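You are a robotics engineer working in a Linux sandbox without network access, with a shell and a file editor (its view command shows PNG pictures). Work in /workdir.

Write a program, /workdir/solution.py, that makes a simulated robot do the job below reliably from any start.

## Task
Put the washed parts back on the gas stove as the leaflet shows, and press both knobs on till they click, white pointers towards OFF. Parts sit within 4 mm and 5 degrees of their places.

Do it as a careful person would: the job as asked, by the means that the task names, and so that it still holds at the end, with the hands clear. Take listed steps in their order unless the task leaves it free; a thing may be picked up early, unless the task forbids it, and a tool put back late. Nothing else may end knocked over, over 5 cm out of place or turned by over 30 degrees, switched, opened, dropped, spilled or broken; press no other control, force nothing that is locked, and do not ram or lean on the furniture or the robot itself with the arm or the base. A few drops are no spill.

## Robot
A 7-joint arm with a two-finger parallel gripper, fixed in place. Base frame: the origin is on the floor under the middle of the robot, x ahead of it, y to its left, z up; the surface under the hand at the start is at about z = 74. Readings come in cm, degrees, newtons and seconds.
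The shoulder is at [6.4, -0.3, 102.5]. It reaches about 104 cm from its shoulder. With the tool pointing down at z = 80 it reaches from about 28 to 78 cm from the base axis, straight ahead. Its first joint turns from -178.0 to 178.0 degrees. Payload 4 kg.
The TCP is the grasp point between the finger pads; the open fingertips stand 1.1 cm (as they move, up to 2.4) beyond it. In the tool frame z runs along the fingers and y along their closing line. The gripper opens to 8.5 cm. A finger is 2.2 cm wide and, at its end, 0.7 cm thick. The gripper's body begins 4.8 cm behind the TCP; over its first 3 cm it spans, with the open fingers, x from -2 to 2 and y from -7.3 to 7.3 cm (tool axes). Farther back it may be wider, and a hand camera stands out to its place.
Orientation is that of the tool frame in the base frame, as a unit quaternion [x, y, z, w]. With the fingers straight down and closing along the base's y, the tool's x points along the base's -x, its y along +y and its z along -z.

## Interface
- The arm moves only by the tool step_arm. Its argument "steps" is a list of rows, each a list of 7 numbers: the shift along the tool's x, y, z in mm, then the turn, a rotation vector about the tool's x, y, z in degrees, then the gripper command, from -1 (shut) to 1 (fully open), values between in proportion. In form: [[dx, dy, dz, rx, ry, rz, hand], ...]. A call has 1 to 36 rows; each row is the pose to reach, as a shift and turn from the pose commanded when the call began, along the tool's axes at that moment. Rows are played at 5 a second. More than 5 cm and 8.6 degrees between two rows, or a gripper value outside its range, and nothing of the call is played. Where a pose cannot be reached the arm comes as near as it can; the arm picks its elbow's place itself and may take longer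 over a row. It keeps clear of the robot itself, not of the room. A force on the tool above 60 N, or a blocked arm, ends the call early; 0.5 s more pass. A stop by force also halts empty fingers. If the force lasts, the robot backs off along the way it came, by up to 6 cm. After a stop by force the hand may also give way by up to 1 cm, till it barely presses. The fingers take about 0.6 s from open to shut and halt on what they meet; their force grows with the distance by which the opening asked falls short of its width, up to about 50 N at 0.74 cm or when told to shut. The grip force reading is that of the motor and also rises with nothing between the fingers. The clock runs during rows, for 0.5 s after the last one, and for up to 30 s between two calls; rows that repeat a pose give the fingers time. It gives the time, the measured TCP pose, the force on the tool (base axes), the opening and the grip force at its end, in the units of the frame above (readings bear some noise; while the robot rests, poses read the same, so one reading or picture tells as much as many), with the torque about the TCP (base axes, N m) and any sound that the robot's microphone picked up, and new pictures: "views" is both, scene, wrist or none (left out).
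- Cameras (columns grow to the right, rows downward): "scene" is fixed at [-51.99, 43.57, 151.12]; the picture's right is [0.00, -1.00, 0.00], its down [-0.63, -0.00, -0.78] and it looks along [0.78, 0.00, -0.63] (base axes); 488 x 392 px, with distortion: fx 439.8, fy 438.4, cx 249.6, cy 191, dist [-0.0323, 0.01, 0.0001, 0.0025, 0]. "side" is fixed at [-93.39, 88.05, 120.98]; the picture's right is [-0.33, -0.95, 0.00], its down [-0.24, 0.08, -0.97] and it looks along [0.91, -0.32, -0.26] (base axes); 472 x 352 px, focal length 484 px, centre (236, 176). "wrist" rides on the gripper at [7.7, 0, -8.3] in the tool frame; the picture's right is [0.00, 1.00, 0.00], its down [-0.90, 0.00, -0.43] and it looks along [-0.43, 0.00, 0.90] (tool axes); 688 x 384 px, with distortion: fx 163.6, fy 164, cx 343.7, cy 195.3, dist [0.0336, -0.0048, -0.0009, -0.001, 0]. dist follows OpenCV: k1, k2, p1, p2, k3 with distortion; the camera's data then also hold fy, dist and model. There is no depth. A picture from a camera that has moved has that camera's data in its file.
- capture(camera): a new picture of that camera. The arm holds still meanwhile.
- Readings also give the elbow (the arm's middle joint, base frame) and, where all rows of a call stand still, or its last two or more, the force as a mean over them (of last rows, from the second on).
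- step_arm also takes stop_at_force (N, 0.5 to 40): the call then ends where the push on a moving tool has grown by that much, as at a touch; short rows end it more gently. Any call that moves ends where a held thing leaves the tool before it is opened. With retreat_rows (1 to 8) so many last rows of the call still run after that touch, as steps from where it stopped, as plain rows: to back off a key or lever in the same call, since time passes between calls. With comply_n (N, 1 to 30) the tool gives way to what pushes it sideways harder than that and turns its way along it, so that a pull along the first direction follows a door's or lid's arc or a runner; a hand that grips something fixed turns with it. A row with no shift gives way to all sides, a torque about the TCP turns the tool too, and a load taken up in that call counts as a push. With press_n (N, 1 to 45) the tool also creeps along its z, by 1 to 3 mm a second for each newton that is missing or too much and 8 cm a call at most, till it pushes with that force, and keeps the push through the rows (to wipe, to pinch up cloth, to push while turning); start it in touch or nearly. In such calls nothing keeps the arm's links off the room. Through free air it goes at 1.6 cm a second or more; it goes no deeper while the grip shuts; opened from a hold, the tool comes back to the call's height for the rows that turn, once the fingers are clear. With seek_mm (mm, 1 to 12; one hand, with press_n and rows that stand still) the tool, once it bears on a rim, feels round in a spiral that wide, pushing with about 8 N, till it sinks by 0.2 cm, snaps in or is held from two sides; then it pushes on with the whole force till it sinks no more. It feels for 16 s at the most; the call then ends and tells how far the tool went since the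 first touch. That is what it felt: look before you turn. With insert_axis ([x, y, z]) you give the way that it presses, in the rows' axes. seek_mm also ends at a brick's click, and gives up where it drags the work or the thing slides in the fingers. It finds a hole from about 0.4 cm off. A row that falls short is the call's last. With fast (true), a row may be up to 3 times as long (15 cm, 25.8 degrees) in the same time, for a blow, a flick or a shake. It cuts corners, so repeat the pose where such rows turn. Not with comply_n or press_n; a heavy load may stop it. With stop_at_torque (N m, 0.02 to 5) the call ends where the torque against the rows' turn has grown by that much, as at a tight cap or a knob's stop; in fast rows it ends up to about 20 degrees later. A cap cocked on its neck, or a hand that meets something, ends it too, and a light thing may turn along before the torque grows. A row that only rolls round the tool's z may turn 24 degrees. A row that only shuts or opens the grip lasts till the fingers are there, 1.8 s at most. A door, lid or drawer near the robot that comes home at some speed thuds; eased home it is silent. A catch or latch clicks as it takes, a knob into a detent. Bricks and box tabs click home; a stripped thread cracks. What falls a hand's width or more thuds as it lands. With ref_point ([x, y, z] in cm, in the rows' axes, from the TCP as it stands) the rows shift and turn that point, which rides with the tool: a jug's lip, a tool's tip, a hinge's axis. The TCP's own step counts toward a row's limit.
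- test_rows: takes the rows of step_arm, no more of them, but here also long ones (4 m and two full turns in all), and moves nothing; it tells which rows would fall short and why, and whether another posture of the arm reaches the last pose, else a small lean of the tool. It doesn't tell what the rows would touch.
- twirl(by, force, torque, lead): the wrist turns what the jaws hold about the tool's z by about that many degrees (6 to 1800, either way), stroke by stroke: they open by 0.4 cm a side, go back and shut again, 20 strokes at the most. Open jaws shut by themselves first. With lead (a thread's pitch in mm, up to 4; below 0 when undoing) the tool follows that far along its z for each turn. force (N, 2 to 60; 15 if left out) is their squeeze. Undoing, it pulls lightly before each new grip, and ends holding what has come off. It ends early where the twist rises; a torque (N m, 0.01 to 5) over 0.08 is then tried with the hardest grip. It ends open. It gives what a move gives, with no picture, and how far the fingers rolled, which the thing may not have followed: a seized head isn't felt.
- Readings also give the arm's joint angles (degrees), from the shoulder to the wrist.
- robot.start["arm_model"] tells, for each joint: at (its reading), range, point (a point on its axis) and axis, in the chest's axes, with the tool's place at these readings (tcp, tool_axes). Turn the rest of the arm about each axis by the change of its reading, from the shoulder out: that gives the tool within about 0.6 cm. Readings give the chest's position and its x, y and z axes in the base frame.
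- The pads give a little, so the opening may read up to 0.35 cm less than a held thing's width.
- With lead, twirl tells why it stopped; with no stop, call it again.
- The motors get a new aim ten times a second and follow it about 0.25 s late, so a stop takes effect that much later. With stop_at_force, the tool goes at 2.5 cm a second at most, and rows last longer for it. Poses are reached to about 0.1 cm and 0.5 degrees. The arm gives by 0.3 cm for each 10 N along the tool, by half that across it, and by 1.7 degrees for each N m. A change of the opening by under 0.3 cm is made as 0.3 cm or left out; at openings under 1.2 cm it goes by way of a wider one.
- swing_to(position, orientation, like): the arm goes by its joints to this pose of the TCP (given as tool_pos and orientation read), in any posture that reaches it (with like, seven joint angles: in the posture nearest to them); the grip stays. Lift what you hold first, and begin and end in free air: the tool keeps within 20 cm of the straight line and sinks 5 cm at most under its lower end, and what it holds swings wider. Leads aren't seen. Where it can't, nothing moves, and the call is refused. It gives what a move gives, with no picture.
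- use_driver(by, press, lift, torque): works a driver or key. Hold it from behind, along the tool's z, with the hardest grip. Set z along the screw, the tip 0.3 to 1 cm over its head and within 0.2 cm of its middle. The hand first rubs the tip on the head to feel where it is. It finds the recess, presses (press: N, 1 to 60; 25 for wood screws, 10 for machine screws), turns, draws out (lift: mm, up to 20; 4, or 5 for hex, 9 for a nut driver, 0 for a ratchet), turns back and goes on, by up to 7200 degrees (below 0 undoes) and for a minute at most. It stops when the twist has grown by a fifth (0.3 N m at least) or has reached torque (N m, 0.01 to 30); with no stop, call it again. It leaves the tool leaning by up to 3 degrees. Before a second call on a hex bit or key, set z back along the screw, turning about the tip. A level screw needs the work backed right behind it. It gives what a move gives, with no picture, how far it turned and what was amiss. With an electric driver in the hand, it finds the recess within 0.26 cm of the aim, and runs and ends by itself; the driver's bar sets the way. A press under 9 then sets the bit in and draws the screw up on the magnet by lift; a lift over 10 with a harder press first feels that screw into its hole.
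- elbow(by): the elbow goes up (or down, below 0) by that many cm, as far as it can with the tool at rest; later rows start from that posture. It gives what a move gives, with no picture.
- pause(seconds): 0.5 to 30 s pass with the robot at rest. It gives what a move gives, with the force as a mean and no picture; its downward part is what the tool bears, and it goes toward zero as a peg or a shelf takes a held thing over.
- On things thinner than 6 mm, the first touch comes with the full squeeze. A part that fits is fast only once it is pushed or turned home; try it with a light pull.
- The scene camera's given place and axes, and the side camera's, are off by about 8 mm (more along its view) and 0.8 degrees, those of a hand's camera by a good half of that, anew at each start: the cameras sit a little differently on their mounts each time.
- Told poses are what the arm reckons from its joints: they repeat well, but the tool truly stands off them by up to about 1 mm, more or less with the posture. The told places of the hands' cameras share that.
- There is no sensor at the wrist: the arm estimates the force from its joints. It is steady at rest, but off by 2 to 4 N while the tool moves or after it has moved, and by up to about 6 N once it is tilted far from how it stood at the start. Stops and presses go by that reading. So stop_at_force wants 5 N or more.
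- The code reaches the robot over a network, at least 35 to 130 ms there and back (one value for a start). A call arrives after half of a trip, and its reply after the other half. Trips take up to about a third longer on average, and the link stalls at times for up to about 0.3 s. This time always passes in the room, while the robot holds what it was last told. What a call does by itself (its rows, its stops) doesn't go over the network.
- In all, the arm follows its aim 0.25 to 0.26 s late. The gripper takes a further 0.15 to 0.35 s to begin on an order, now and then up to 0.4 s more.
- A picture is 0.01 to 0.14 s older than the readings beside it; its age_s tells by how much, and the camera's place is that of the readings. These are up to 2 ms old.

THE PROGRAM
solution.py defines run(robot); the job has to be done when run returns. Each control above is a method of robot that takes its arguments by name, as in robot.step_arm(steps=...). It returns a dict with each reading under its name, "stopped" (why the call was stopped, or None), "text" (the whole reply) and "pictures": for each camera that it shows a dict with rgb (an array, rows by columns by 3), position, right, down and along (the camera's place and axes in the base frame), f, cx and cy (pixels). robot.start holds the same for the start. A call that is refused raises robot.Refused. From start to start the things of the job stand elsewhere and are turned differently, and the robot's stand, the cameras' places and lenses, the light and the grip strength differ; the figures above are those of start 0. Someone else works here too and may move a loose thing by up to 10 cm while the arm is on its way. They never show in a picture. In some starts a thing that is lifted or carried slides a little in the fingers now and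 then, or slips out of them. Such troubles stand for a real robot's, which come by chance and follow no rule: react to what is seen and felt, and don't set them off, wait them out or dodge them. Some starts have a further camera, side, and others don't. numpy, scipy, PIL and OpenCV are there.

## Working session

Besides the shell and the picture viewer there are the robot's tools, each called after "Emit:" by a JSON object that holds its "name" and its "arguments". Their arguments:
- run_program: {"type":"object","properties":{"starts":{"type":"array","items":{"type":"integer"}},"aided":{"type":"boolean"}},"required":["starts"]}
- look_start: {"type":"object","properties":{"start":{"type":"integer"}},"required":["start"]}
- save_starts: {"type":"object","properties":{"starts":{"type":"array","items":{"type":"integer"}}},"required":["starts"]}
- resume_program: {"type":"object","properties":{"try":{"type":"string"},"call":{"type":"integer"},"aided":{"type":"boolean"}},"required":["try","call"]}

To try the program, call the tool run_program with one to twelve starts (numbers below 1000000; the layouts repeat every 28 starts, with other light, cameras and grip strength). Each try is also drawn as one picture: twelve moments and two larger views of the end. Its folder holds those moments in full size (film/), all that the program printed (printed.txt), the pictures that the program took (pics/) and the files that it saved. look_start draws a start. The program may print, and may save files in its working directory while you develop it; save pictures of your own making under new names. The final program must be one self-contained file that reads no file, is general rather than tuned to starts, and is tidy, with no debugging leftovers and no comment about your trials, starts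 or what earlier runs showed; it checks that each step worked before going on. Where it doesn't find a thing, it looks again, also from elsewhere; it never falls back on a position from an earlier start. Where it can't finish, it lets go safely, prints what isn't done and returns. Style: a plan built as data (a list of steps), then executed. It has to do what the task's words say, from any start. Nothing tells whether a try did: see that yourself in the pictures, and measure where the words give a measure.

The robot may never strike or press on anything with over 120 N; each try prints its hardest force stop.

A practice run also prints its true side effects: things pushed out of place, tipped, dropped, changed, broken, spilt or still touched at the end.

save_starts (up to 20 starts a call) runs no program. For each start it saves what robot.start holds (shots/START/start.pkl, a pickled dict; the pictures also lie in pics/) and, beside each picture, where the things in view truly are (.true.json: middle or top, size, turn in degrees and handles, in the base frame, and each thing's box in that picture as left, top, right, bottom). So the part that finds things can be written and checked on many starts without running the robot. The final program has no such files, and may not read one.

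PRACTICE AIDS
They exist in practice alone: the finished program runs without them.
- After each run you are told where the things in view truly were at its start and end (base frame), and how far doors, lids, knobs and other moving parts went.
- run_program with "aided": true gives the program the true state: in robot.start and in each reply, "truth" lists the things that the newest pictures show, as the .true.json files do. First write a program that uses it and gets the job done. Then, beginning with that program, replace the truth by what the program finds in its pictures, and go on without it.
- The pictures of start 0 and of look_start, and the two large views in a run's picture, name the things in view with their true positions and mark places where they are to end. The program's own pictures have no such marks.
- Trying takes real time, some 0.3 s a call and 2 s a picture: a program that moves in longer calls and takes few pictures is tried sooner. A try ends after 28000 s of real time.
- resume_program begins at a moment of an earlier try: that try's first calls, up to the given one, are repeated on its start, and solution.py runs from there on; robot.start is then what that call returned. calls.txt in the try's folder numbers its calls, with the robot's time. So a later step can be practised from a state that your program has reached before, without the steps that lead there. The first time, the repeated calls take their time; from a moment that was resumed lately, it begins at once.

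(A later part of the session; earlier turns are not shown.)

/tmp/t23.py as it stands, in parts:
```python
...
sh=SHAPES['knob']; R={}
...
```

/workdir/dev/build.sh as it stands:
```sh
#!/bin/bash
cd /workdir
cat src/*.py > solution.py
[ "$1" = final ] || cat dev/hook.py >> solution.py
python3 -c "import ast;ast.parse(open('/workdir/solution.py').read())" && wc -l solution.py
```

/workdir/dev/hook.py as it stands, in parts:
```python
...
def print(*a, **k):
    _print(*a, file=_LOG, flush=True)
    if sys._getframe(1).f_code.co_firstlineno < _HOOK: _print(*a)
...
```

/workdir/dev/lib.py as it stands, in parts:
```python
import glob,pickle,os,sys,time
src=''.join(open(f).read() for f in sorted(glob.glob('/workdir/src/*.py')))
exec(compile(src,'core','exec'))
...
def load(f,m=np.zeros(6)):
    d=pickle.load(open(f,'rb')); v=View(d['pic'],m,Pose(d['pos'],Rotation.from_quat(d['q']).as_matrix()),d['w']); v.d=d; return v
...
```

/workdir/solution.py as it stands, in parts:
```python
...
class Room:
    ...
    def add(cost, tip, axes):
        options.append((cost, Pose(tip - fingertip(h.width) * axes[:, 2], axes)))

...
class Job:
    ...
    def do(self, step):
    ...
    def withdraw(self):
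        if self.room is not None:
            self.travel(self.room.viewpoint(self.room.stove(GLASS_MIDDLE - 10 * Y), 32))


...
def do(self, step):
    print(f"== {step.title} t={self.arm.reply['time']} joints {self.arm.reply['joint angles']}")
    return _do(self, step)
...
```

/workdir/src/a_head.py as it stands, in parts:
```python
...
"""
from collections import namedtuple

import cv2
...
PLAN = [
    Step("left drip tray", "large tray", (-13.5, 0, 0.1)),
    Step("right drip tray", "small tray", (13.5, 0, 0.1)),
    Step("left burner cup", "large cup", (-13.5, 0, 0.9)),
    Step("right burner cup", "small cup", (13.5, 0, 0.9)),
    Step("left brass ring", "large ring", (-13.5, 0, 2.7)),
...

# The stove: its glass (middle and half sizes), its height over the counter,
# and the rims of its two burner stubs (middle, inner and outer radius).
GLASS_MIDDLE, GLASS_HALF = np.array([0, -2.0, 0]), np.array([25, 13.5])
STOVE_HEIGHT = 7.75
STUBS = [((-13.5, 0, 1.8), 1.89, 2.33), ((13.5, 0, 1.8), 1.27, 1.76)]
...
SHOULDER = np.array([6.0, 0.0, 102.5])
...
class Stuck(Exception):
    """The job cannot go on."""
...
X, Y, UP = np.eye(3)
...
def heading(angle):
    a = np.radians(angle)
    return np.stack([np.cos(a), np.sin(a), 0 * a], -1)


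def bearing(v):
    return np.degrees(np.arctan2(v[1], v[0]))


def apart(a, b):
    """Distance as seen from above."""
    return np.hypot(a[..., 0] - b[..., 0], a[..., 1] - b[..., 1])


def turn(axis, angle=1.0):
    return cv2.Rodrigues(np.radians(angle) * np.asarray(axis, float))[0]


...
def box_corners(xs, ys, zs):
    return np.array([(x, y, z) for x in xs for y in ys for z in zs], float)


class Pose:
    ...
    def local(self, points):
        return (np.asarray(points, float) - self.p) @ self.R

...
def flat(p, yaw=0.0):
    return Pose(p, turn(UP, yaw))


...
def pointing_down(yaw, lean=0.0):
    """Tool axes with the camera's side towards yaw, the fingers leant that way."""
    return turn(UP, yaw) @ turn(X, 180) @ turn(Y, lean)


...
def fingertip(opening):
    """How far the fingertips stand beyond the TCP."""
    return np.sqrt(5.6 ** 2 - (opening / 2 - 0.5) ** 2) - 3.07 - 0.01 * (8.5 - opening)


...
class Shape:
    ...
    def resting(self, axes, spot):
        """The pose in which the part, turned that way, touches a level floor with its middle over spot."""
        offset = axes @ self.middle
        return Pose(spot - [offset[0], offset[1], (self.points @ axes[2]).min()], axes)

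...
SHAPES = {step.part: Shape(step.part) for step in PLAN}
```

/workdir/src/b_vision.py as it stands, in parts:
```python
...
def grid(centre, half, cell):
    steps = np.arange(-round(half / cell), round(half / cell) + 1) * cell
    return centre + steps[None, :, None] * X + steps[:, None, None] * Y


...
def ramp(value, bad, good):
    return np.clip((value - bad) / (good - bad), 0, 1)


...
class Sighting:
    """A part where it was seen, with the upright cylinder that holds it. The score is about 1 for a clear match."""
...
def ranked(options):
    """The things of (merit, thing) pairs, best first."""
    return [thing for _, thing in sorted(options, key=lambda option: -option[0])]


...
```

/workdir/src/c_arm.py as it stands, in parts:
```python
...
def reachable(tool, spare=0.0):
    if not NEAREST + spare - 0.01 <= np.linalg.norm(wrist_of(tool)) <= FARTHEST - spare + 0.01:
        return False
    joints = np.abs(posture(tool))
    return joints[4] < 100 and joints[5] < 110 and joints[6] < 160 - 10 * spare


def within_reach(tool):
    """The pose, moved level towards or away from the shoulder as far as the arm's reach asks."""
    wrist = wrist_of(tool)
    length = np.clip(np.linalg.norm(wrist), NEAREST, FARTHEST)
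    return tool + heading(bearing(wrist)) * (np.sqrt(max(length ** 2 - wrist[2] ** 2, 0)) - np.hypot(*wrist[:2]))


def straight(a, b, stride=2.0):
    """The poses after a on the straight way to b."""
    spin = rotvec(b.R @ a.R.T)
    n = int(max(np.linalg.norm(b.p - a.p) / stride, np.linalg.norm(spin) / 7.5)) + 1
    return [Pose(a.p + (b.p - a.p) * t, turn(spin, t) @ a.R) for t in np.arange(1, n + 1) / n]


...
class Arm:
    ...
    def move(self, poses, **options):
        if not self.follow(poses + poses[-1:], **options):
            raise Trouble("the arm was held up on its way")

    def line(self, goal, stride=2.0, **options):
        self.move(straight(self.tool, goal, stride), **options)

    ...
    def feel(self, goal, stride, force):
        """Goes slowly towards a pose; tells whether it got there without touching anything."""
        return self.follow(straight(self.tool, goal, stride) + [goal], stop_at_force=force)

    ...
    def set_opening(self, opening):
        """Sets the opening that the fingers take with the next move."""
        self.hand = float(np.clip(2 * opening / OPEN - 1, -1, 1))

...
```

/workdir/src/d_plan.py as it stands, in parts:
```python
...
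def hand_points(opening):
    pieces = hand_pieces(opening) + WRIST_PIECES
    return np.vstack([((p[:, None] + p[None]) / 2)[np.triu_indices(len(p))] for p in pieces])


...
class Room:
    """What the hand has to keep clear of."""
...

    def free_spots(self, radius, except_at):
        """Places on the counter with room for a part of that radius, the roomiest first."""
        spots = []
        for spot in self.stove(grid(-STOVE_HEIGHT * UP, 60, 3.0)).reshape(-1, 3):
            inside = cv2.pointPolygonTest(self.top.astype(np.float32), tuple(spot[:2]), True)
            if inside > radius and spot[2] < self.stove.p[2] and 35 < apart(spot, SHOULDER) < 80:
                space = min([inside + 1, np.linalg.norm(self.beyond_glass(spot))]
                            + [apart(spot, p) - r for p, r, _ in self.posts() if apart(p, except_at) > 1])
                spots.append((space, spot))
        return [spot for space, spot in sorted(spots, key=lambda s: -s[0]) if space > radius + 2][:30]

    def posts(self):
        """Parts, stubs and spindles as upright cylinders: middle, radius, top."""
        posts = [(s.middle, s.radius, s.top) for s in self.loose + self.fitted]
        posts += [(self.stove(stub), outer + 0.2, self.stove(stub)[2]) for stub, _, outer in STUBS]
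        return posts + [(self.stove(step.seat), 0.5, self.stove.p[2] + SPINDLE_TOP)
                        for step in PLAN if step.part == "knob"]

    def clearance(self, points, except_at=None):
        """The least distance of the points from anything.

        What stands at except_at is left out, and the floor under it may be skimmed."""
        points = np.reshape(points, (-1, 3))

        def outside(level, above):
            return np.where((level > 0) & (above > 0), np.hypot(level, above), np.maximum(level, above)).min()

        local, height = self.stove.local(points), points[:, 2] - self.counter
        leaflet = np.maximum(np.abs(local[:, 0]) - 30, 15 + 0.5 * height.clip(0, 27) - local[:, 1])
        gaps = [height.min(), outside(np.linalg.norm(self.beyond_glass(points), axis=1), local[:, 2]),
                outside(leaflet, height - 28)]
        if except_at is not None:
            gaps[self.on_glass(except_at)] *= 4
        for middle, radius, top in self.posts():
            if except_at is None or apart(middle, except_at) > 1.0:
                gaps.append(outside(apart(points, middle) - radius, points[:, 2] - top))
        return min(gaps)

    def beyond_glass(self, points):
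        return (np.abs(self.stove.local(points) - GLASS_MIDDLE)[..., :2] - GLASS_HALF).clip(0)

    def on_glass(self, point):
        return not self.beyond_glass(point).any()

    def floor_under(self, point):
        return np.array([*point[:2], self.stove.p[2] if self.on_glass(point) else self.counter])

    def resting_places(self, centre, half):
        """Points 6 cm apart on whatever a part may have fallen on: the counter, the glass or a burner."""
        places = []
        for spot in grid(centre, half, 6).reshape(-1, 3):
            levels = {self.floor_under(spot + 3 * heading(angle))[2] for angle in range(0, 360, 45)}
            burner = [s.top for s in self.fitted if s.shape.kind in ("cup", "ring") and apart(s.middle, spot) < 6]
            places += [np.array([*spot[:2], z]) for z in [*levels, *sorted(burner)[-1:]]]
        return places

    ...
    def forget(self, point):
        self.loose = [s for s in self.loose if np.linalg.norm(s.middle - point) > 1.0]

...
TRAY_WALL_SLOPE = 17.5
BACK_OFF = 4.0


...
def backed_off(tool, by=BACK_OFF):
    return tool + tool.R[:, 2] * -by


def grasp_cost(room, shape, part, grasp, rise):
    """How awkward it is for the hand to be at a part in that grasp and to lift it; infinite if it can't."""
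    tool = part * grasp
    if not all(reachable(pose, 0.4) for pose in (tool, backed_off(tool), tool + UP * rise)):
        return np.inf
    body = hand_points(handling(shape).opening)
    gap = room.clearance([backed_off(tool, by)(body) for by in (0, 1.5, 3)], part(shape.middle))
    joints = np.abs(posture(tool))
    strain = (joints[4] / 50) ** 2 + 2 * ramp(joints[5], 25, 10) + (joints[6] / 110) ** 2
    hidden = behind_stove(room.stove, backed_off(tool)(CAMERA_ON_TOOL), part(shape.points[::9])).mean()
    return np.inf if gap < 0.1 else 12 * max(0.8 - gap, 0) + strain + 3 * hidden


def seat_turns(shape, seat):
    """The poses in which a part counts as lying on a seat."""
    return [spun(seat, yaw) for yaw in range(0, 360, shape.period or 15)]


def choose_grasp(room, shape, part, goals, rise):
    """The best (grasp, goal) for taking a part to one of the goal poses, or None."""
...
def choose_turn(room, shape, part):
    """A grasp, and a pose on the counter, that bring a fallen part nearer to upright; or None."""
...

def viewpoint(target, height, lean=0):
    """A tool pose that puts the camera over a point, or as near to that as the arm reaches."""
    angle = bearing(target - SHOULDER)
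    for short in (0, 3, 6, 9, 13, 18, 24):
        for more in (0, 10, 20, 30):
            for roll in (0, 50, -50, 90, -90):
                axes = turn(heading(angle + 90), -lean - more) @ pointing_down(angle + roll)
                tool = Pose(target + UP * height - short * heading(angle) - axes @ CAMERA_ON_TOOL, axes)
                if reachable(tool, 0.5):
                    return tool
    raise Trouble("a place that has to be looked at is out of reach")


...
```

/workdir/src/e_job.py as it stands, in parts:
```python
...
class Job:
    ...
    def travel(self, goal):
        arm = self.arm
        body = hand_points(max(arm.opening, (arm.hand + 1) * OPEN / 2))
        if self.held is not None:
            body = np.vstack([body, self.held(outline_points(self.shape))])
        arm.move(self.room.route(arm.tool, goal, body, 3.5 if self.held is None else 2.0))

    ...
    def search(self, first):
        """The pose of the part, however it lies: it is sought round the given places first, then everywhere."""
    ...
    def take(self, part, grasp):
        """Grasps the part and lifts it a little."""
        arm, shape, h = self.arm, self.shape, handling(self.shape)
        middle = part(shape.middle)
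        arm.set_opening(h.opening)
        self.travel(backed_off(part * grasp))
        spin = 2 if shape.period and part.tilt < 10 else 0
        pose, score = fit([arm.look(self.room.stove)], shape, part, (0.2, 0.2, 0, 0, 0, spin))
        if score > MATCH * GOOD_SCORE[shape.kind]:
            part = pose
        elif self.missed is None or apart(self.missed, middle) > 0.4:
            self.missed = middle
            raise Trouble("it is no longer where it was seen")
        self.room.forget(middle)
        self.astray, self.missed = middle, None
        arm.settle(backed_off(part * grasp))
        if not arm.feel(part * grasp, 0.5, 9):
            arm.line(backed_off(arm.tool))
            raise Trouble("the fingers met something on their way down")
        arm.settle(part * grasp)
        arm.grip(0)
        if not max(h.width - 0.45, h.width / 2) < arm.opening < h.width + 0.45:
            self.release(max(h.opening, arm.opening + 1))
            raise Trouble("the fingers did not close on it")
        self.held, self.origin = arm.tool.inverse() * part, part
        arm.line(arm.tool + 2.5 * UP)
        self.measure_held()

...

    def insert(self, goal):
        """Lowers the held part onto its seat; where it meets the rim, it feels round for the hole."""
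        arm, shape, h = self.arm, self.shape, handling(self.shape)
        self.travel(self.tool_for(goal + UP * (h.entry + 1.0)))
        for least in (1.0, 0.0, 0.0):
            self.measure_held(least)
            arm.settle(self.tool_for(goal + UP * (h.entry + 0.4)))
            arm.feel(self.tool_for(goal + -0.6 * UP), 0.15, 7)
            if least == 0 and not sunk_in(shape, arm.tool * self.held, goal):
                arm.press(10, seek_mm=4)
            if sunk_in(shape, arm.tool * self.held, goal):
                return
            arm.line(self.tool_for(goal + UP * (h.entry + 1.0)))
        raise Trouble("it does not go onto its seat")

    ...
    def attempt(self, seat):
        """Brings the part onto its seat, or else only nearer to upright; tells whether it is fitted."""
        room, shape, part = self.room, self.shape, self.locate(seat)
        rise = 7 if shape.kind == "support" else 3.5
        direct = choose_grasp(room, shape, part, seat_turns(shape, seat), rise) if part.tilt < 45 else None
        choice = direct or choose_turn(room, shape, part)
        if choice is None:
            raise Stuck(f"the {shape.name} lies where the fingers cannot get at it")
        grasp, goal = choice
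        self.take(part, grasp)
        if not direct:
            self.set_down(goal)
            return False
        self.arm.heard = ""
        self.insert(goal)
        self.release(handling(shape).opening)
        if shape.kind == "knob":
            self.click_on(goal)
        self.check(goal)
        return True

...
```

```bash
cd /workdir && cat > /tmp/ed.py <<'E'
def sub(p,old,new):
    p='/workdir/'+p; s=open(p).read(); assert s.count(old)==1,(p,s.count(old),old); open(p,'w').write(s.replace(old,new))
a,b,c,d,e='src/a_head.py','src/b_vision.py','src/c_arm.py','src/d_plan.py','src/e_job.py'
E
python3 - <<'E'
exec(open('/tmp/ed.py').read())
sub(a,'''# The stove: its glass (middle and half sizes), its height over the counter,
# and the rims of its two burner stubs (middle, inner and outer radius).''','''# The stove: its glass (middle and half sizes), the glass's height over the counter and
# overhang over the body, and the rims of the burner stubs (middle, inner and outer radius).''')
sub(a,'STOVE_HEIGHT = 7.75','STOVE_HEIGHT, OVERHANG = 7.75, 0.9')
sub(d,'''        gaps = [height.min(), outside(np.linalg.norm(self.beyond_glass(points), axis=1), local[:, 2]),
                outside(leaflet, height - 28)]
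''','''        stove = self.beyond_glass(points) + OVERHANG * ramp(local[:, 2:], -2, -5)
        gaps = [height.min(), outside(np.linalg.norm(stove.clip(0), axis=1), local[:, 2]), outside(leaflet, height - 28)]
''')
sub(d,'''        return (np.abs(self.stove.local(points) - GLASS_MIDDLE)[..., :2] - GLASS_HALF).clip(0)

    def on_glass(self, point):
        return not self.beyond_glass(point).any()
''','''        return np.abs(self.stove.local(points) - GLASS_MIDDLE)[..., :2] - GLASS_HALF

    def on_glass(self, point):
        return bool(self.beyond_glass(point).max() < 0 and point[2] > self.stove.p[2] - 3)

    def way_out(self, part):
        """The level shift that brings a part on the counter out from under the glass's edge."""
        gaps, sides = self.beyond_glass(part.middle), np.sign(self.stove.local(part.middle) - GLASS_MIDDLE)
        length = 0 if self.on_glass(part.middle) else max(part.radius + 0.7 - gaps.max(), 0)
        return length * (self.stove.R * sides)[:, gaps.argmax()]
''')
sub(d,'space = min([inside + 1, np.linalg.norm(self.beyond_glass(spot))]','space = min([inside + 1, self.beyond_glass(spot).max()]')
sub(d,'''        for spot in grid(centre, half, 6).reshape(-1, 3):
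''','''        for spot in grid(np.array([*centre[:2], self.stove.p[2]]), half, 6).reshape(-1, 3):
''')
sub(d,'''    gap = room.clearance([backed_off(tool, by)(body) for by in (0, 1.5, 3)], part(shape.middle))
''','''    way_in = [backed_off(tool, by) for by in (0, 1.5, 3)] + [backed_off(tool) + 3 * UP]
    gap = room.clearance([pose(body) for pose in way_in], part(shape.middle))
''')
sub(e,'''        arm.line(arm.tool + 2.5 * UP)
''','''        free = within_reach(arm.tool + self.room.way_out(Sighting(shape, part)) + 0.2 * UP)
        arm.move(straight(arm.tool, free) + straight(free, within_reach(free + 2.3 * UP)))
''')
E
grep -h '^mount' runs/01[234]_*/log.txt | sed 's/.*stove \[/[/' | cut -c1-40
cat > /tmp/mc.py <<'E'
exec(open('/workdir/dev/lib.py').read())
import re
stoves=[]
for f in sorted(glob.glob('/workdir/runs/01[2-9]_*/log.txt')):
    m=re.search(r'stove \[([^\]]*)\] (\S+)',open(f).read())
    if m: stoves.append(flat([float(x) for x in m[1].split()],float(m[2])))
rng=np.random.default_rng(int(sys.argv[1])); names=sys.argv[3].split(',')
for it in range(int(sys.argv[2])):
    S=stoves[rng.integers(len(stoves))]; room=Room(S)
    room.top=S(box_corners((-55,55),(-31,10),(0,)))[[0,1,3,2],:2]
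    i=rng.choice([k for k,s in enumerate(PLAN) if s.part.split()[-1] in names]); step=PLAN[i]; sh=SHAPES[step.part]
    room.fitted=[Sighting(SHAPES[s.part],S*flat(s.seat,90)) for s in PLAN[:i]]
    tilt=rng.choice({'knob':[0,180,94],'cup':[0,180,38]}.get(sh.kind,[0,180]))
    R=turn(UP,rng.uniform(0,360))@turn(Y,tilt)@turn(UP,rng.uniform(0,360))
    where=rng.choice(['side','front','glass','open'])
    gap=sh.radius-0.9+rng.uniform(0,2)
    p={'side':(rng.choice([-1,1])*(25+gap),rng.uniform(-15,8),-7.75),'front':(rng.uniform(-25,25),-15.5-gap,-7.75),
       'glass':(rng.uniform(-24,24),rng.uniform(-14.5,8),0),'open':(rng.choice([-1,1])*rng.uniform(30,55),rng.uniform(-30,8),-7.75)}[where]
    p=S(p)
    if where=='glass' and min(apart(p,q)-r for q,r,_ in room.posts())<sh.radius-0.5: continue
    part=sh.resting(R,p); room.loose=[Sighting(sh,part)]; t=time.time()
    seat=S*flat(step.seat,90); rise=7 if sh.kind=='support' else 3.5
    direct=choose_grasp(room,sh,part,seat_turns(sh,seat),rise) if part.tilt<45 else None
    ch=direct or choose_turn(room,sh,part)
    print('OK  ' if ch else 'FAIL',step.part,where,tilt,S.local(p),'d %.0f'%apart(p,SHOULDER),'direct' if direct else ch and 'turn %.0f'%ch[1].tilt,'%.0fs'%(time.time()-t),flush=True)
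E
(python3 /tmp/mc.py 1 200 knob > /tmp/mc1.txt &  python3 /tmp/mc.py 2 200 cup,ring,cap > /tmp/mc2.txt; wait); for f in /tmp/mc[12].txt; do wc -l $f; grep FAIL $f; done
```

```text
[53.   38.77 81.7 ] -45.46 [([52.4, 38.1
[42.98 56.33 81.7 ] -45.42 [([42.3, 55.7
[47.   46.99 81.74] -45.0 [([46.4, 46.4,
[55.55 41.72 81.75] -45.1 [([54.9, 41.1,
[54.31 39.95 81.73] -44.68 [([53.7, 39.3
[51.28 51.43 81.73] -46.31 [([50.6, 50.8
[47.42 47.94 81.79] -51.13 [([46.6, 47.3
[65.91  4.02 81.72] -93.7 [([65.0, 4.0, 
[45.46 41.9  81.69] -44.62 [([44.8, 41.2
[48.83 54.77 81.66] -44.55 [([48.2, 54.1
[53.01 52.18 81.73] -44.55 [([52.4, 51.5
[72.73  5.56 81.75] -86.9 [([71.8, 5.5, 
[47.42 47.94 81.79] -51.1 [([46.6, 47.3,
[58.6  43.65 81.6 ] -47.92 [([58.0, 43.0
[62.88 -0.83 81.76] -91.37 [([61.9, -0.8
[47.05 39.39 81.73] -42.74 [([46.4, 38.7
[66.47 10.89 81.75] -91.02 [([65.6, 10.8
[44.05 52.7  81.69] -46.31 [([43.4, 52.1
179 /tmp/mc1.txt
FAIL knob side 0 [26.37  1.05 -7.75] d 75 None 1s
FAIL knob front 94 [  9.68 -17.13  -7.75] d 45 None 0s
FAIL knob front 94 [-11.89 -16.38  -7.75] d 56 None 0s
FAIL knob side 94 [-26.17 -11.45  -7.75] d 66 None 0s
FAIL knob side 180 [26.75  6.95 -7.75] d 75 None 1s
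FAIL knob glass 94 [-1.76  5.4   0.  ] d 66 None 0s
FAIL knob side 94 [ 27.36 -11.96  -7.75] d 63 None 0s
FAIL knob glass 0 [-22.46   3.67   0.  ] d 73 None 1s
FAIL knob side 94 [-26.21 -10.47  -7.75] d 64 None 0s
FAIL knob front 94 [-16.75 -16.93  -7.75] d 53 None 0s
FAIL knob front 94 [ -8.66 -17.07  -7.75] d 53 None 0s
FAIL knob glass 94 [22.37  7.83  0.  ] d 76 None 0s
FAIL knob side 94 [27.07 -9.97 -7.75] d 64 None 0s
FAIL knob front 94 [ -5.64 -17.83  -7.75] d 49 None 0s
FAIL knob side 0 [-25.97   7.35  -7.75] d 76 None 1s
FAIL knob side 0 [-26.82   4.29  -7.75] d 80 None 0s
FAIL knob side 0 [26.42  4.66 -7.75] d 76 None 1s
FAIL knob glass 94 [-12.25  -9.61   0.  ] d 48 None 0s
FAIL knob front 94 [  7.93 -16.77  -7.75] d 44 None 0s
FAIL knob front 94 [  5.05 -17.28  -7.75] d 40 None 0s
FAIL knob side 0 [-26.93   1.21  -7.75] d 79 None 1s
FAIL knob side 0 [-26.25   3.5   -7.75] d 77 None 1s
FAIL knob front 94 [-23.93 -17.71  -7.75] d 46 None 0s
FAIL knob side 180 [26.02 -2.04 -7.75] d 68 None 1s
FAIL knob side 94 [ 27.43 -14.63  -7.75] d 60 None 0s
FAIL knob side 94 [-26.89   0.84  -7.75] d 75 None 0s
FAIL knob side 180 [-26.6    2.55  -7.75] d 74 None 1s
FAIL knob side 94 [27.12  3.1  -7.75] d 75 None 0s
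FAIL knob front 94 [-21.97 -17.05  -7.75] d 52 None 0s
FAIL knob side 94 [-27.67  -8.51  -7.75] d 70 None 0s
FAIL knob side 180 [-25.95  -4.69  -7.75] d 73 None 1s
FAIL knob side 94 [26.81  5.36 -7.75] d 77 None 0s
FAIL knob side 0 [-27.73   5.4   -7.75] d 82 None 0s
FAIL knob front 94 [ 24.01 -17.55  -7.75] d 49 None 0s
FAIL knob side 94 [-27.76   0.77  -7.75] d 64 None 0s
FAIL knob side 180 [-26.18   7.79  -7.75] d 75 None 1s
FAIL knob side 94 [-26.95   0.88  -7.75] d 72 None 0s
FAIL knob glass 94 [ 5.32 -6.01  0.  ] d 63 None 0s
FAIL knob side 94 [26.54 -8.64 -7.75] d 66 None 0s
FAIL knob side 0 [-25.93   3.87  -7.75] d 76 None 1s
FAIL knob side 94 [-25.95   6.56  -7.75] d 67 None 0s
FAIL knob side 94 [ 27.26 -13.09  -7.75] d 50 None 0s
FAIL knob front 94 [  5.17 -18.1   -7.75] d 44 None 0s
175 /tmp/mc2.txt
FAIL large ring side 180 [-27.85   7.94  -7.75] d 85 None 0s
FAIL large cup side 38 [-27.65   6.32  -7.75] d 74 None 0s
FAIL small ring side 180 [-27.2    5.71  -7.75] d 78 None 0s
FAIL large cup side 38 [27.84  0.22 -7.75] d 71 None 0s
FAIL small cup front 38 [-19.29 -17.73  -7.75] d 54 None 1s
FAIL small cup side 38 [-27.34  -0.03  -7.75] d 76 None 0s
FAIL large ring side 180 [-27.97   6.38  -7.75] d 76 None 0s
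FAIL small cap side 180 [27.35  2.88 -7.75] d 73 None 1s
FAIL large cap side 180 [-27.37   6.47  -7.75] d 79 None 0s
```

```bash
cd /workdir && python3 - <<'E'
exec(open('/tmp/ed.py').read())
s=open('/workdir/'+d).read()
i=s.index('    def free_spots(self'); j=s.index('    def posts(self)')
s=s[:i]+'''    def space(self, spot, except_at):
        """How far a place on the counter or on the glass is from the nearest thing or edge."""
        edge = self.beyond_glass(spot).max()
        inside = cv2.pointPolygonTest(self.top.astype(np.float32), tuple(spot[:2]), True)
        return min(([-edge] if self.on_glass(spot) else [edge + OVERHANG, inside + 2])
                   + [apart(spot, middle) - radius for middle, radius, _ in self.posts() if apart(middle, except_at) > 1])

    def free_spots(self, radius, except_at):
        """Places on the counter with room for a part of that radius, the roomiest first."""
        spots = [(self.space(spot, except_at), spot) for spot in self.stove(grid(-STOVE_HEIGHT * UP, 60, 3)).reshape(-1, 3)
                 if 35 < apart(spot, SHOULDER) < 80]
        return ranked(option for option in spots if option[0] > radius + 2)[:30]

'''+s[j:]
open('/workdir/'+d,'w').write(s)
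sub(d,'''def viewpoint(target, height, lean=0):
    """A tool pose that puts''','''def choose_drag(room, part):
    """A tool pose with the closed fingertips on or in a part, and a shift that draws it into the open; or None."""
    floor, body, shifts = room.floor_under(part.middle), hand_points(0), []
    for shift in np.vstack([length * heading(np.arange(0, 360, 15)) for length in (4, 8)]):
        spaces = [room.space(floor + shift * t, floor) for t in np.linspace(0, 1, 5)]
        if min(spaces) > min(spaces[0], part.radius) - 0.1:
            shifts.append((min(spaces[-1], part.radius + 6) - apart(floor + shift, SHOULDER) / 8, shift))
    tip = floor + UP * max(part.top - floor[2] - 1.0, 0.6)
    for shift in ranked(shifts):
        for lean in range(0, 51, 10):
            for towards, roll in itertools.product(range(0, 360 if lean else 1, 20), (0, 45, -45, 90, -90, 135, -135)):
                axes = turn(heading(towards), lean) @ pointing_down(bearing(floor - SHOULDER) + roll)
                tool = Pose(tip + UP * np.sin(np.radians(lean)) - fingertip(0) * axes[:, 2], axes)
                way = [tool + 6 * UP, tool + 3 * UP, tool, tool + shift / 2, tool + shift, tool + shift + 3 * UP]
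                if all(reachable(pose, 0.4) for pose in way) and room.clearance([pose(body) for pose in way], floor) > 0.3:
                    return tool, shift
    return None


def viewpoint(target, height, lean=0):
    """A tool pose that puts''')
sub(a,'from collections import namedtuple\n','import itertools\nfrom collections import namedtuple\n')
sub(e,'''        if choice is None:
            raise Stuck(f"the {shape.name} lies where the fingers cannot get at it")
''','''        if choice is None:
            self.drag_out(Sighting(shape, part))
            return False
''')
sub(e,'''    def insert(self, goal):''','''    def drag_out(self, part):
        """Draws a part that leaves the fingers no room into the open, with a light touch from above."""
        arm, choice = self.arm, choose_drag(self.room, part)
        if choice is None:
            raise Stuck(f"the {self.shape.name} lies where the fingers cannot get at it")
        tool, shift = choice
        arm.set_opening(0)
        self.travel(tool + 3 * UP)
        self.room.forget(part.middle)
        self.astray = part.middle + shift
        arm.feel(tool, 0.15, 6)
        arm.feel(arm.tool + shift, 0.4, 15)
        arm.line(arm.tool + 3 * UP)

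    def insert(self, goal):''')
sub(e,'"""Brings the part onto its seat, or else only nearer to upright; tells whether it is fitted."""','"""Brings the part onto its seat, or else only nearer to upright or into the open; tells whether it is fitted."""')
s=open('/tmp/mc.py').read()
s=s.replace("    print('OK  ' if ch","    dr=None if ch else choose_drag(room,room.loose[0])\n    if dr:\n        p2=part+dr[1]; room.loose=[Sighting(sh,p2)]; c2=(choose_grasp(room,sh,p2,seat_turns(sh,seat),rise) if part.tilt<45 else None) or choose_turn(room,sh,p2)\n        print('DRAG',step.part,where,tilt,S.local(p),'d %.0f'%apart(p,SHOULDER),'lean %.0f'%(180-dr[0].tilt),dr[1]@S.R,'then',bool(c2),'%.0fs'%(time.time()-t),flush=True); continue\n    print('OK  ' if ch")
open('/tmp/mc.py','w').write(s)
E
(python3 /tmp/mc.py 1 200 knob > /tmp/mc1.txt &  python3 /tmp/mc.py 2 200 cup,ring,cap > /tmp/mc2.txt; wait); for f in /tmp/mc[12].txt; do wc -l $f; grep -v OK $f; done
```

```text
179 /tmp/mc1.txt
DRAG knob side 0 [26.37  1.05 -7.75] d 75 lean 30 [ 5.94 -5.36  0.  ] then True 1s
DRAG knob front 94 [  9.68 -17.13  -7.75] d 45 lean 10 [ 2.88 -7.46  0.  ] then True 1s
FAIL knob front 94 [-11.89 -16.38  -7.75] d 56 None 23s
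DRAG knob side 94 [-26.17 -11.45  -7.75] d 66 lean 50 [-6.96 -3.95  0.  ] then True 1s
DRAG knob side 180 [26.75  6.95 -7.75] d 75 lean 30 [ 5.7  -5.61  0.  ] then True 2s
DRAG knob glass 94 [-1.76  5.4   0.  ] d 66 lean 0 [ 2.13 -7.71  0.  ] then True 0s
DRAG knob side 94 [ 27.36 -11.96  -7.75] d 63 lean 10 [ 5.61 -5.7   0.  ] then True 1s
DRAG knob glass 0 [-22.46   3.67   0.  ] d 73 lean 20 [0.97 3.88 0.  ] then True 2s
DRAG knob side 94 [-26.21 -10.47  -7.75] d 64 lean 50 [-6.46 -4.72  0.  ] then True 1s
DRAG knob front 94 [-16.75 -16.93  -7.75] d 53 lean 30 [ 4.72 -6.46  0.  ] then True 1s
DRAG knob front 94 [ -8.66 -17.07  -7.75] d 53 lean 20 [ 2.25 -7.68  0.  ] then True 1s
DRAG knob glass 94 [22.37  7.83  0.  ] d 76 lean 20 [-0.02 -4.    0.  ] then False 0s
DRAG knob side 94 [27.07 -9.97 -7.75] d 64 lean 10 [ 5.67 -5.65  0.  ] then True 1s
DRAG knob front 94 [ -5.64 -17.83  -7.75] d 49 lean 10 [ 4.16 -6.83  0.  ] then True 1s
FAIL knob side 0 [-25.97   7.35  -7.75] d 76 None 8s
DRAG knob side 0 [-26.82   4.29  -7.75] d 80 lean 40 [-5.7  -5.61  0.  ] then True 1s
DRAG knob side 0 [26.42  4.66 -7.75] d 76 lean 30 [ 5.61 -5.7   0.  ] then True 1s
DRAG knob glass 94 [-12.25  -9.61   0.  ] d 48 lean 10 [ 3.38 -2.14  0.  ] then True 1s
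DRAG knob front 94 [  7.93 -16.77  -7.75] d 44 lean 30 [-7.69 -2.21  0.  ] then True 16s
DRAG knob front 94 [  5.05 -17.28  -7.75] d 40 lean 10 [-3.83 -7.02  0.  ] then True 1s
DRAG knob side 0 [-26.93   1.21  -7.75] d 79 lean 30 [-5.62 -5.7   0.  ] then True 1s
FAIL knob side 0 [-26.25   3.5   -7.75] d 77 None 7s
DRAG knob front 94 [-23.93 -17.71  -7.75] d 46 lean 0 [ 4.16 -6.83  0.  ] then True 1s
FAIL knob side 180 [26.02 -2.04 -7.75] d 68 None 14s
DRAG knob side 94 [ 27.43 -14.63  -7.75] d 60 lean 0 [ 0.01 -8.    0.  ] then True 1s
DRAG knob side 94 [-26.89   0.84  -7.75] d 75 lean 30 [-5.53 -5.78  0.  ] then True 1s
DRAG knob side 180 [-26.6    2.55  -7.75] d 74 lean 20 [-5.56 -5.76  0.  ] then True 2s
DRAG knob side 94 [27.12  3.1  -7.75] d 75 lean 20 [ 5.61 -5.7   0.  ] then True 1s
DRAG knob front 94 [-21.97 -17.05  -7.75] d 52 lean 20 [ 4.   -6.93  0.  ] then True 1s
DRAG knob side 94 [-27.67  -8.51  -7.75] d 70 lean 0 [-5.7  -5.61  0.  ] then True 1s
FAIL knob side 180 [-25.95  -4.69  -7.75] d 73 None 10s
DRAG knob side 94 [26.81  5.36 -7.75] d 77 lean 30 [ 5.78 -5.53  0.  ] then True 1s
DRAG knob side 0 [-27.73   5.4   -7.75] d 82 lean 30 [-4.05 -6.9   0.  ] then True 1s
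DRAG knob front 94 [ 24.01 -17.55  -7.75] d 49 lean 10 [-4.   -6.93  0.  ] then True 1s
DRAG knob side 94 [-27.76   0.77  -7.75] d 64 lean 0 [-5.52 -5.79  0.  ] then True 1s
DRAG knob side 180 [-26.18   7.79  -7.75] d 75 lean 50 [-5.65 -5.67  0.  ] then True 2s
DRAG knob side 94 [-26.95   0.88  -7.75] d 72 lean 20 [-5.56 -5.76  0.  ] then True 1s
DRAG knob glass 94 [ 5.32 -6.01  0.  ] d 63 lean 0 [-4.    0.03  0.  ] then True 0s
DRAG knob side 94 [26.54 -8.64 -7.75] d 66 lean 20 [ 5.61 -5.7   0.  ] then True 1s
FAIL knob side 0 [-25.93   3.87  -7.75] d 76 None 8s
FAIL knob side 94 [-25.95   6.56  -7.75] d 67 None 11s
DRAG knob side 94 [ 27.26 -13.09  -7.75] d 50 lean 10 [ 5.76 -5.56  0.  ] then True 1s
DRAG knob front 94 [  5.17 -18.1   -7.75] d 44 lean 0 [-4.   -6.93  0.  ] then True 1s
175 /tmp/mc2.txt
DRAG large ring side 180 [-27.85   7.94  -7.75] d 85 lean 40 [-5.62 -5.7   0.  ] then True 1s
DRAG large cup side 38 [-27.65   6.32  -7.75] d 74 lean 10 [-5.65 -5.67  0.  ] then True 0s
DRAG small ring side 180 [-27.2    5.71  -7.75] d 78 lean 30 [-5.95 -5.34  0.  ] then True 1s
DRAG large cup side 38 [27.84  0.22 -7.75] d 71 lean 10 [ 5.63 -5.69  0.  ] then True 0s
DRAG small cup front 38 [-19.29 -17.73  -7.75] d 54 lean 10 [ 5.34 -5.95  0.  ] then True 1s
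DRAG small cup side 38 [-27.34  -0.03  -7.75] d 76 lean 20 [-5.53 -5.78  0.  ] then True 0s
DRAG large ring side 180 [-27.97   6.38  -7.75] d 76 lean 20 [-5.66 -5.66  0.  ] then True 1s
DRAG small cap side 180 [27.35  2.88 -7.75] d 73 lean 20 [ 5.63 -5.69  0.  ] then True 2s
DRAG large cap side 180 [-27.37   6.47  -7.75] d 79 lean 20 [-6.46 -4.72  0.  ] then True 1s
```

```bash
cd /workdir && python3 - <<'E'
exec(open('/tmp/ed.py').read())
s=open('/workdir/'+d).read()
i=s.index('def choose_drag('); j=s.index('def viewpoint(target')
s=s[:i]+'''def choose_drag(room, part):
    """A tool pose with the closed fingertips just over a part, and a shift that draws it into the open; or None."""
    floor, body, shifts = room.floor_under(part.middle), hand_points(0), []
    for shift in np.vstack([length * heading(np.arange(0, 360, 15)) for length in (4, 8)]):
        spaces = [room.space(floor + shift * t, floor) for t in np.linspace(0, 1, 5)]
        if min(spaces) > min(spaces[0], part.radius) - 0.1:
            shifts.append((min(spaces[-1], part.radius + 6) - apart(floor + shift, SHOULDER) / 8, shift))
    for shift, lean in itertools.product(ranked(shifts), range(0, 51, 10)):
        tip = np.array([*floor[:2], part.top + 0.5 + np.sin(np.radians(lean))])
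        for towards, roll in itertools.product(range(0, 360 if lean else 1, 20), (0, 45, -45, 90, -90, 135, -135)):
            axes = turn(heading(towards), lean) @ pointing_down(bearing(floor - SHOULDER) + roll)
            tool = Pose(tip - fingertip(0) * axes[:, 2], axes)
            way = [backed_off(tool) + 3 * UP, backed_off(tool), tool, tool + shift + 2 * UP]
            way += [tool + (shift * t - DRAG_DEPTH * UP) for t in (0, 0.5, 1)]
            if all(reachable(pose, 0.4) for pose in way) and room.clearance([pose(body) for pose in way], floor) > 0.3:
                return tool, shift
    return None


'''+s[j:]
open('/workdir/'+d,'w').write(s)
sub(d,'BACK_OFF = 4.0\n','BACK_OFF, DRAG_DEPTH = 4.0, 1.5\n')
sub(e,'''        self.travel(tool + 3 * UP)
''','''        self.travel(backed_off(tool))
''')
sub(e,'''        arm.feel(tool, 0.15, 6)
        arm.feel(arm.tool + shift, 0.4, 15)
        arm.line(arm.tool + 3 * UP)
''','''        if arm.feel(tool, 0.5, 9):
            arm.feel(tool + -DRAG_DEPTH * UP, 0.15, 6)
            arm.feel(arm.tool + shift, 0.4, 15)
        arm.line(within_reach(backed_off(arm.tool + UP)))
''')
E
(python3 /tmp/mc.py 1 200 knob > /tmp/mc1.txt &  python3 /tmp/mc.py 2 200 cup,ring,cap > /tmp/mc2.txt; wait); for f in /tmp/mc[12].txt; do wc -l $f; grep -E 'FAIL|False' $f; grep -c DRAG $f;  grep -o 'lean [0-9]*' $f | sort | uniq -c; done
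```

```text
179 /tmp/mc1.txt
FAIL knob front 94 [-11.89 -16.38  -7.75] d 56 None 26s
DRAG knob glass 94 [22.37  7.83  0.  ] d 76 lean 20 [-0.02 -4.    0.  ] then False 0s
FAIL knob side 94 [-25.95   6.56  -7.75] d 67 None 12s
41
      7 lean 0
      9 lean 10
     10 lean 20
     11 lean 30
      3 lean 40
      1 lean 50
175 /tmp/mc2.txt
9
      3 lean 10
      4 lean 20
      1 lean 30
      1 lean 40
```

```bash
cd /workdir && cat > dev/mkresume.py <<'E'
# usage: mkresume.py RUN FIRST_STEP 'extra code'
import sys,glob,pickle,subprocess
run,first=sys.argv[1],int(sys.argv[2]); extra=sys.argv[3] if len(sys.argv)>3 else 'pass'
d=pickle.load(open(sorted(glob.glob(f'/workdir/runs/{run}/v*.pkl'))[-1],'rb'))
subprocess.run(['/workdir/dev/build.sh'])
open('/workdir/solution.py','a').write(f'''

def run(robot):
    robot.start.setdefault("pictures", {{}})
    job = Job(robot); job.arm.mount = np.array({d['mount'].tolist()}); job.room = room = Room(flat({d['stove'][0].tolist()}, {float(d['stove'][1])}))
    room.fitted = [Sighting(SHAPES[s.part], room.stove * flat(s.seat, 90)) for s in PLAN[:{first}]]
    room.top = room.stove(box_corners((-52, 52), (-29, 8), (0,)))[[0, 1, 3, 2], :2]
    steps = PLAN[{first}:]
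'''+''.join('    '+l+'\n' for l in extra.split('\n'))+'''    for step in steps: job.do(step)
    job.withdraw()
''')
E
python3 dev/mkresume.py 014_start18 10 'job.astray = room.stove((-28.8,-11,6)); steps = steps[:1]'
```

```text
1576 solution.py
```

Emit:
{"name": "resume_program", "arguments": {"try": "014_start18", "call": 405, "aided": true}}

```text
start 18: the program ran to its end; ended at 956 s after 128 calls; force stops 0; side effects: none; picture: runs/015_start18/film.png
truly, at the start (base frame, cm): gas stove middle [61.9, -0.8, 78.8], turned -91.0 degrees; large drip tray middle [44.2, -35.1, 74.8], turned -93.0 degrees; large burner cup middle [40.3, 29.8, 75.2], turned -165.0 degrees; large brass burner ring middle [38.2, 0.2, 74.9], turned 44.0 degrees; large burner cap middle [41.5, 10.9, 74.8], turned 1.0 degrees; large pan support middle [78.3, 38.1, 77.4], turned 33.0 degrees; small drip tray middle [37.6, 47.1, 74.8], turned 9.0 degrees; small burner cup middle [41.6, 21.2, 75.2], turned 177.0 degrees; small brass burner ring middle [33.2, 12.5, 74.9], turned -177.0 degrees; small burner cap middle [33.1, -22.2, 74.8], turned 37.0 degrees; small pan support middle [66.4, -45.4, 77.4], turned -165.0 degrees; stove knob middle [56.5, 44.9, 75.1], turned 99.0 degrees; stove knob middle [42.1, -49.2, 75.1], turned 92.0 degrees
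truly, at the end (base frame, cm): gas stove middle [61.9, -0.8, 78.8], turned -91.0 degrees; large drip tray middle [63.1, 12.6, 82.6], turned -50.0 degrees; large burner cup middle [63.2, 12.8, 83.8], turned 164.0 degrees; large brass burner ring middle [63.1, 12.7, 85.3], turned 58.0 degrees; large burner cap middle [63.2, 12.7, 86.3], turned 0.0 degrees; large pan support middle [63.2, 12.7, 85.2], turned -1.0 degrees; small drip tray middle [62.6, -14.3, 82.6], turned -72.0 degrees; small burner cup middle [62.5, -14.3, 83.8], turned 123.0 degrees; small brass burner ring middle [62.5, -14.3, 85.3], turned 154.0 degrees; small burner cap middle [62.5, -14.2, 86.3], turned 67.0 degrees; small pan support middle [62.6, -14.2, 85.2], turned -91.0 degrees; stove knob middle [56.4, -39.8, 75.1], turned -171.0 degrees; stove knob middle [51.0, 3.7, 83.0], turned -91.0 degrees
left knob: it is no longer where it was seen
```

```bash
cd /workdir && cut -c1-200 runs/015_start18/log.txt
```

```text
== left knob t=682.8 joints [14.2, 32.3, -7.6, 85.9, 4.6, 62.1, -3.4]
  SEARCH v6 46s -> (array([-26.24,  -6.16,  -6.65]), 'err [0.04 0.05 0.01] tilt 180.0/180 yaw -138.5')
  v7 take knob score 0.34 moved [ 0.12 -0.11 -0.11] [0. 0. 0.] | before err [0.04 0.05 0.01] tilt 180.0/180 yaw -138.5 | after err [-0.07  0.2   0.01] tilt 180.0/180 yaw -138.5
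left knob: it is no longer where it was seen
  SEARCH v13 41s -> (array([-26.23,  -6.16,  -6.65]), 'err [0.05 0.03 0.01] tilt 180.0/180 yaw -166.6')
  v14 take knob score 0.40 moved [ 0.09 -0.01 -0.06] [0. 0. 0.] | before err [0.05 0.03 0.01] tilt 180.0/180 yaw -166.6 | after err [0.05 0.14 0.01] tilt 180.0/180 yaw -166.6
  grip w 3.36 f 37.4 tilt 145
  v15 measure_held knob score 0.37 moved [-0.08  0.01  0.05] [ 0.05 -1.26  0.09] | before err [-0.05  0.2  -0.04] tilt 179.7/179 yaw -166.5 | after err [-0.05  0.08 -0.03] tilt 178.5/179 yaw -166.6
  SET DOWN at [-39.62 -14.35  -6.  ] tilt 95
  follow feel {'stop_at_force': 6} stopped=stopped in row 13: the force on the tool changed by as much as was ask short [0.08 0.03 0.75] F [-2.3, -2.1, 4.0] w 3.36 t 786.5 {}
  SEARCH v21 43s -> (array([-40.23, -13.32,  -6.04]), 'err [ 0.13 -0.    0.03] tilt 94.9/94 yaw -94.7')
  v22 take knob score 0.51 moved [ 0.02 -0.04 -0.  ] [0. 0. 0.] | before err [ 0.13 -0.    0.03] tilt 94.9/94 yaw -94.7 | after err [0.11 0.04 0.03] tilt 94.9/94 yaw -94.7
  grip w 3.36 f 37.7 tilt 165
  v23 measure_held knob score 0.38 moved [ 0.09 -0.   -0.08] [ 0.05 -4.1  -0.3 ] | before err [0.02 0.06 0.04] tilt 94.9/94 yaw -93.7 | after err [0.08 0.13 0.01] tilt 99.0/94 yaw -94.2
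  SET DOWN at [39.14 -5.82 -7.3 ] tilt 15
  follow feel {'stop_at_force': 6} stopped=stopped in row 14: the force on the tool changed by as much as was ask short [-0.05  0.    0.61] F [-0.6, 0.7, 5.2] w 3.36 t 855.8 {}
  SEARCH v29 46s -> (array([ 48.95, -19.63,  -6.65]), 'err [-0.01 -0.1   0.01] tilt 0.0/0 yaw -0.8')
  v30 take knob score 0.62 moved [-0.01  0.    0.  ] [-0.    0.   -0.02] | before err [-0.01 -0.1   0.01] tilt 0.0/0 yaw -0.8 | after err [-0.01 -0.09  0.01] tilt 0.0/0 yaw -0.8
  grip w 3.29 f 37.6 tilt 180
  v31 measure_held knob score 0.64 moved [ 0.03  0.   -0.07] [-0.02  0.07  0.15] | before err [ 0.01 -0.06  0.03] tilt 0.0/0 yaw -0.8 | after err [-0.   -0.09  0.1 ] tilt 0.1/0 yaw -0.9
  pointer err [ 0.01 -0.06  0.03] tilt 0.0/0 yaw -0.6 0.2
  v32 measure_held knob score 0.59 moved [ 0.06 -0.    0.22] [-0.09  1.22  0.13] | before err [ 0.03 -0.04  0.25] tilt 0.6/0 yaw 3.5 | after err [ 0.04 -0.    0.03] tilt 1.8/0 yaw 3.4
  pointer err [ 0.03 -0.04  0.25] tilt 0.6/0 yaw 0.3 -3.2
  follow feel {'stop_at_force': 7} stopped=stopped in row 11: the force on the tool changed by as much as was ask short [0.01 0.02 1.  ] F [-1.8, -0.1, 1.0] w 3.19 t 923.4 {}
  grip w 0.0 f 30.5 tilt 180
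  follow feel {'stop_at_force': 7} stopped=stopped in row 9: the force on the tool changed by as much as was aske short [ 0.04 -0.02  0.58] F [-0.9, 0.5, 1.7] w 0.0 t 933.3 {}
  follow press {'press_n': 20, 'insert_axis': [-0.001172589812675776, 0.0016208152700808508, 0.9999979989934936]} stopped= short [ 0.04  0.01 -0.03] F [-5.9, -0.4, 20.6] w 0.0 t 935.5 {'mean force': [
  follow press {'press_n': 32, 'insert_axis': [-0.001172589812675776, 0.0016208152700808508, 0.9999979989934936]} stopped= short [-0.02 -0.02 -0.14] F [-9.0, -2.7, 31.8] w 0.0 t 939.5 {'mean force': [
  v35 check knob score 0.58 moved [-0.04 -0.04 -0.06] [-0.16 -0.48  0.75] | before err [ 0.11 -0.05  0.01] tilt 0.0/0 yaw -0.4 | after err [ 0.07 -0.02  0.07] tilt 0.5/0 yaw -1.1
  pointer err [ 0.07 -0.02  0.07] tilt 0.5/0 yaw -0.5 0.6
```

```bash
cd /workdir && python3 - <<'E'
exec(open('/tmp/ed.py').read())
sub(d,'''        """Places on the counter with room for a part of that radius, the roomiest first."""
        spots = [(self.space(spot, except_at), spot) for spot in self.stove(grid(-STOVE_HEIGHT * UP, 60, 3)).reshape(-1, 3)
                 if 35 < apart(spot, SHOULDER) < 80]
        return ranked(option for option in spots if option[0] > radius + 2)[:30]
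''','''        """Places on the counter with room for a part of that radius, roomy and near ones first."""
        options = []
        for spot in self.stove(grid(-STOVE_HEIGHT * UP, 60, 3)).reshape(-1, 3):
            space = self.space(spot, except_at)
            if space > radius + 2 and 35 < apart(spot, SHOULDER) < 80:
                options.append((min(space, radius + 8) - apart(spot, except_at) / 15, spot))
        return ranked(options)[:40]
''')
E
cat > dev/force_drag.py <<'E'

_FD = set(); _cg, _ct, _cd = choose_grasp, choose_turn, choose_drag
def _key(shape, part): return (shape.name, round(part.tilt / 90))
def choose_grasp(room, shape, part, *a):
    return _cg(room, shape, part, *a) if _key(shape, part) in _FD or shape.kind in ('tray', 'support') else None
def choose_turn(room, shape, part):
    if _key(shape, part) in _FD: return _ct(room, shape, part)
    _FD.add(_key(shape, part))
def choose_drag(room, part):
    out = _cd(room, part); print('  DRAG from', room.stove.local(part.middle), 'by', out[1] @ room.stove.R, 'lean', 180 - out[0].tilt); return out
E
python3 dev/mkresume.py 014_start18 10 'job.astray = room.stove((-28.8,-11,6)); steps = steps[:1]
room.loose = [Sighting(SHAPES["knob"], flat((42.1,-49.2,74)))]'; cat dev/force_drag.py >> solution.py
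```

```text
1579 solution.py
```

Emit:
{"name": "resume_program", "arguments": {"try": "014_start18", "call": 405, "aided": true}}

```text
start 18: the program ran to its end; ended at 1126 s after 178 calls; force stops 0; side effects: none; picture: runs/016_start18/film.png
truly, at the start (base frame, cm): gas stove middle [61.9, -0.8, 78.8], turned -91.0 degrees; large drip tray middle [44.2, -35.1, 74.8], turned -93.0 degrees; large burner cup middle [40.3, 29.8, 75.2], turned -165.0 degrees; large brass burner ring middle [38.2, 0.2, 74.9], turned 44.0 degrees; large burner cap middle [41.5, 10.9, 74.8], turned 1.0 degrees; large pan support middle [78.3, 38.1, 77.4], turned 33.0 degrees; small drip tray middle [37.6, 47.1, 74.8], turned 9.0 degrees; small burner cup middle [41.6, 21.2, 75.2], turned 177.0 degrees; small brass burner ring middle [33.2, 12.5, 74.9], turned -177.0 degrees; small burner cap middle [33.1, -22.2, 74.8], turned 37.0 degrees; small pan support middle [66.4, -45.4, 77.4], turned -165.0 degrees; stove knob middle [56.5, 44.9, 75.1], turned 99.0 degrees; stove knob middle [42.1, -49.2, 75.1], turned 92.0 degrees
truly, at the end (base frame, cm): gas stove middle [61.9, -0.8, 78.8], turned -91.0 degrees; large drip tray middle [63.1, 12.6, 82.6], turned -50.0 degrees; large burner cup middle [63.2, 12.8, 83.8], turned 164.0 degrees; large brass burner ring middle [63.1, 12.7, 85.3], turned 58.0 degrees; large burner cap middle [63.2, 12.6, 86.3], turned 0.0 degrees; large pan support middle [63.2, 12.7, 85.2], turned -1.0 degrees; small drip tray middle [62.6, -14.3, 82.6], turned -72.0 degrees; small burner cup middle [62.6, -14.3, 83.8], turned 123.0 degrees; small brass burner ring middle [62.5, -14.3, 85.3], turned 154.0 degrees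; small burner cap middle [62.5, -14.2, 86.3], turned 67.0 degrees; small pan support middle [62.6, -14.3, 85.2], turned -91.0 degrees; stove knob middle [51.1, 3.7, 83.0], turned -91.0 degrees; stove knob middle [42.1, -49.2, 75.1], turned 92.0 degrees
left knob: it is no longer where it was seen
```

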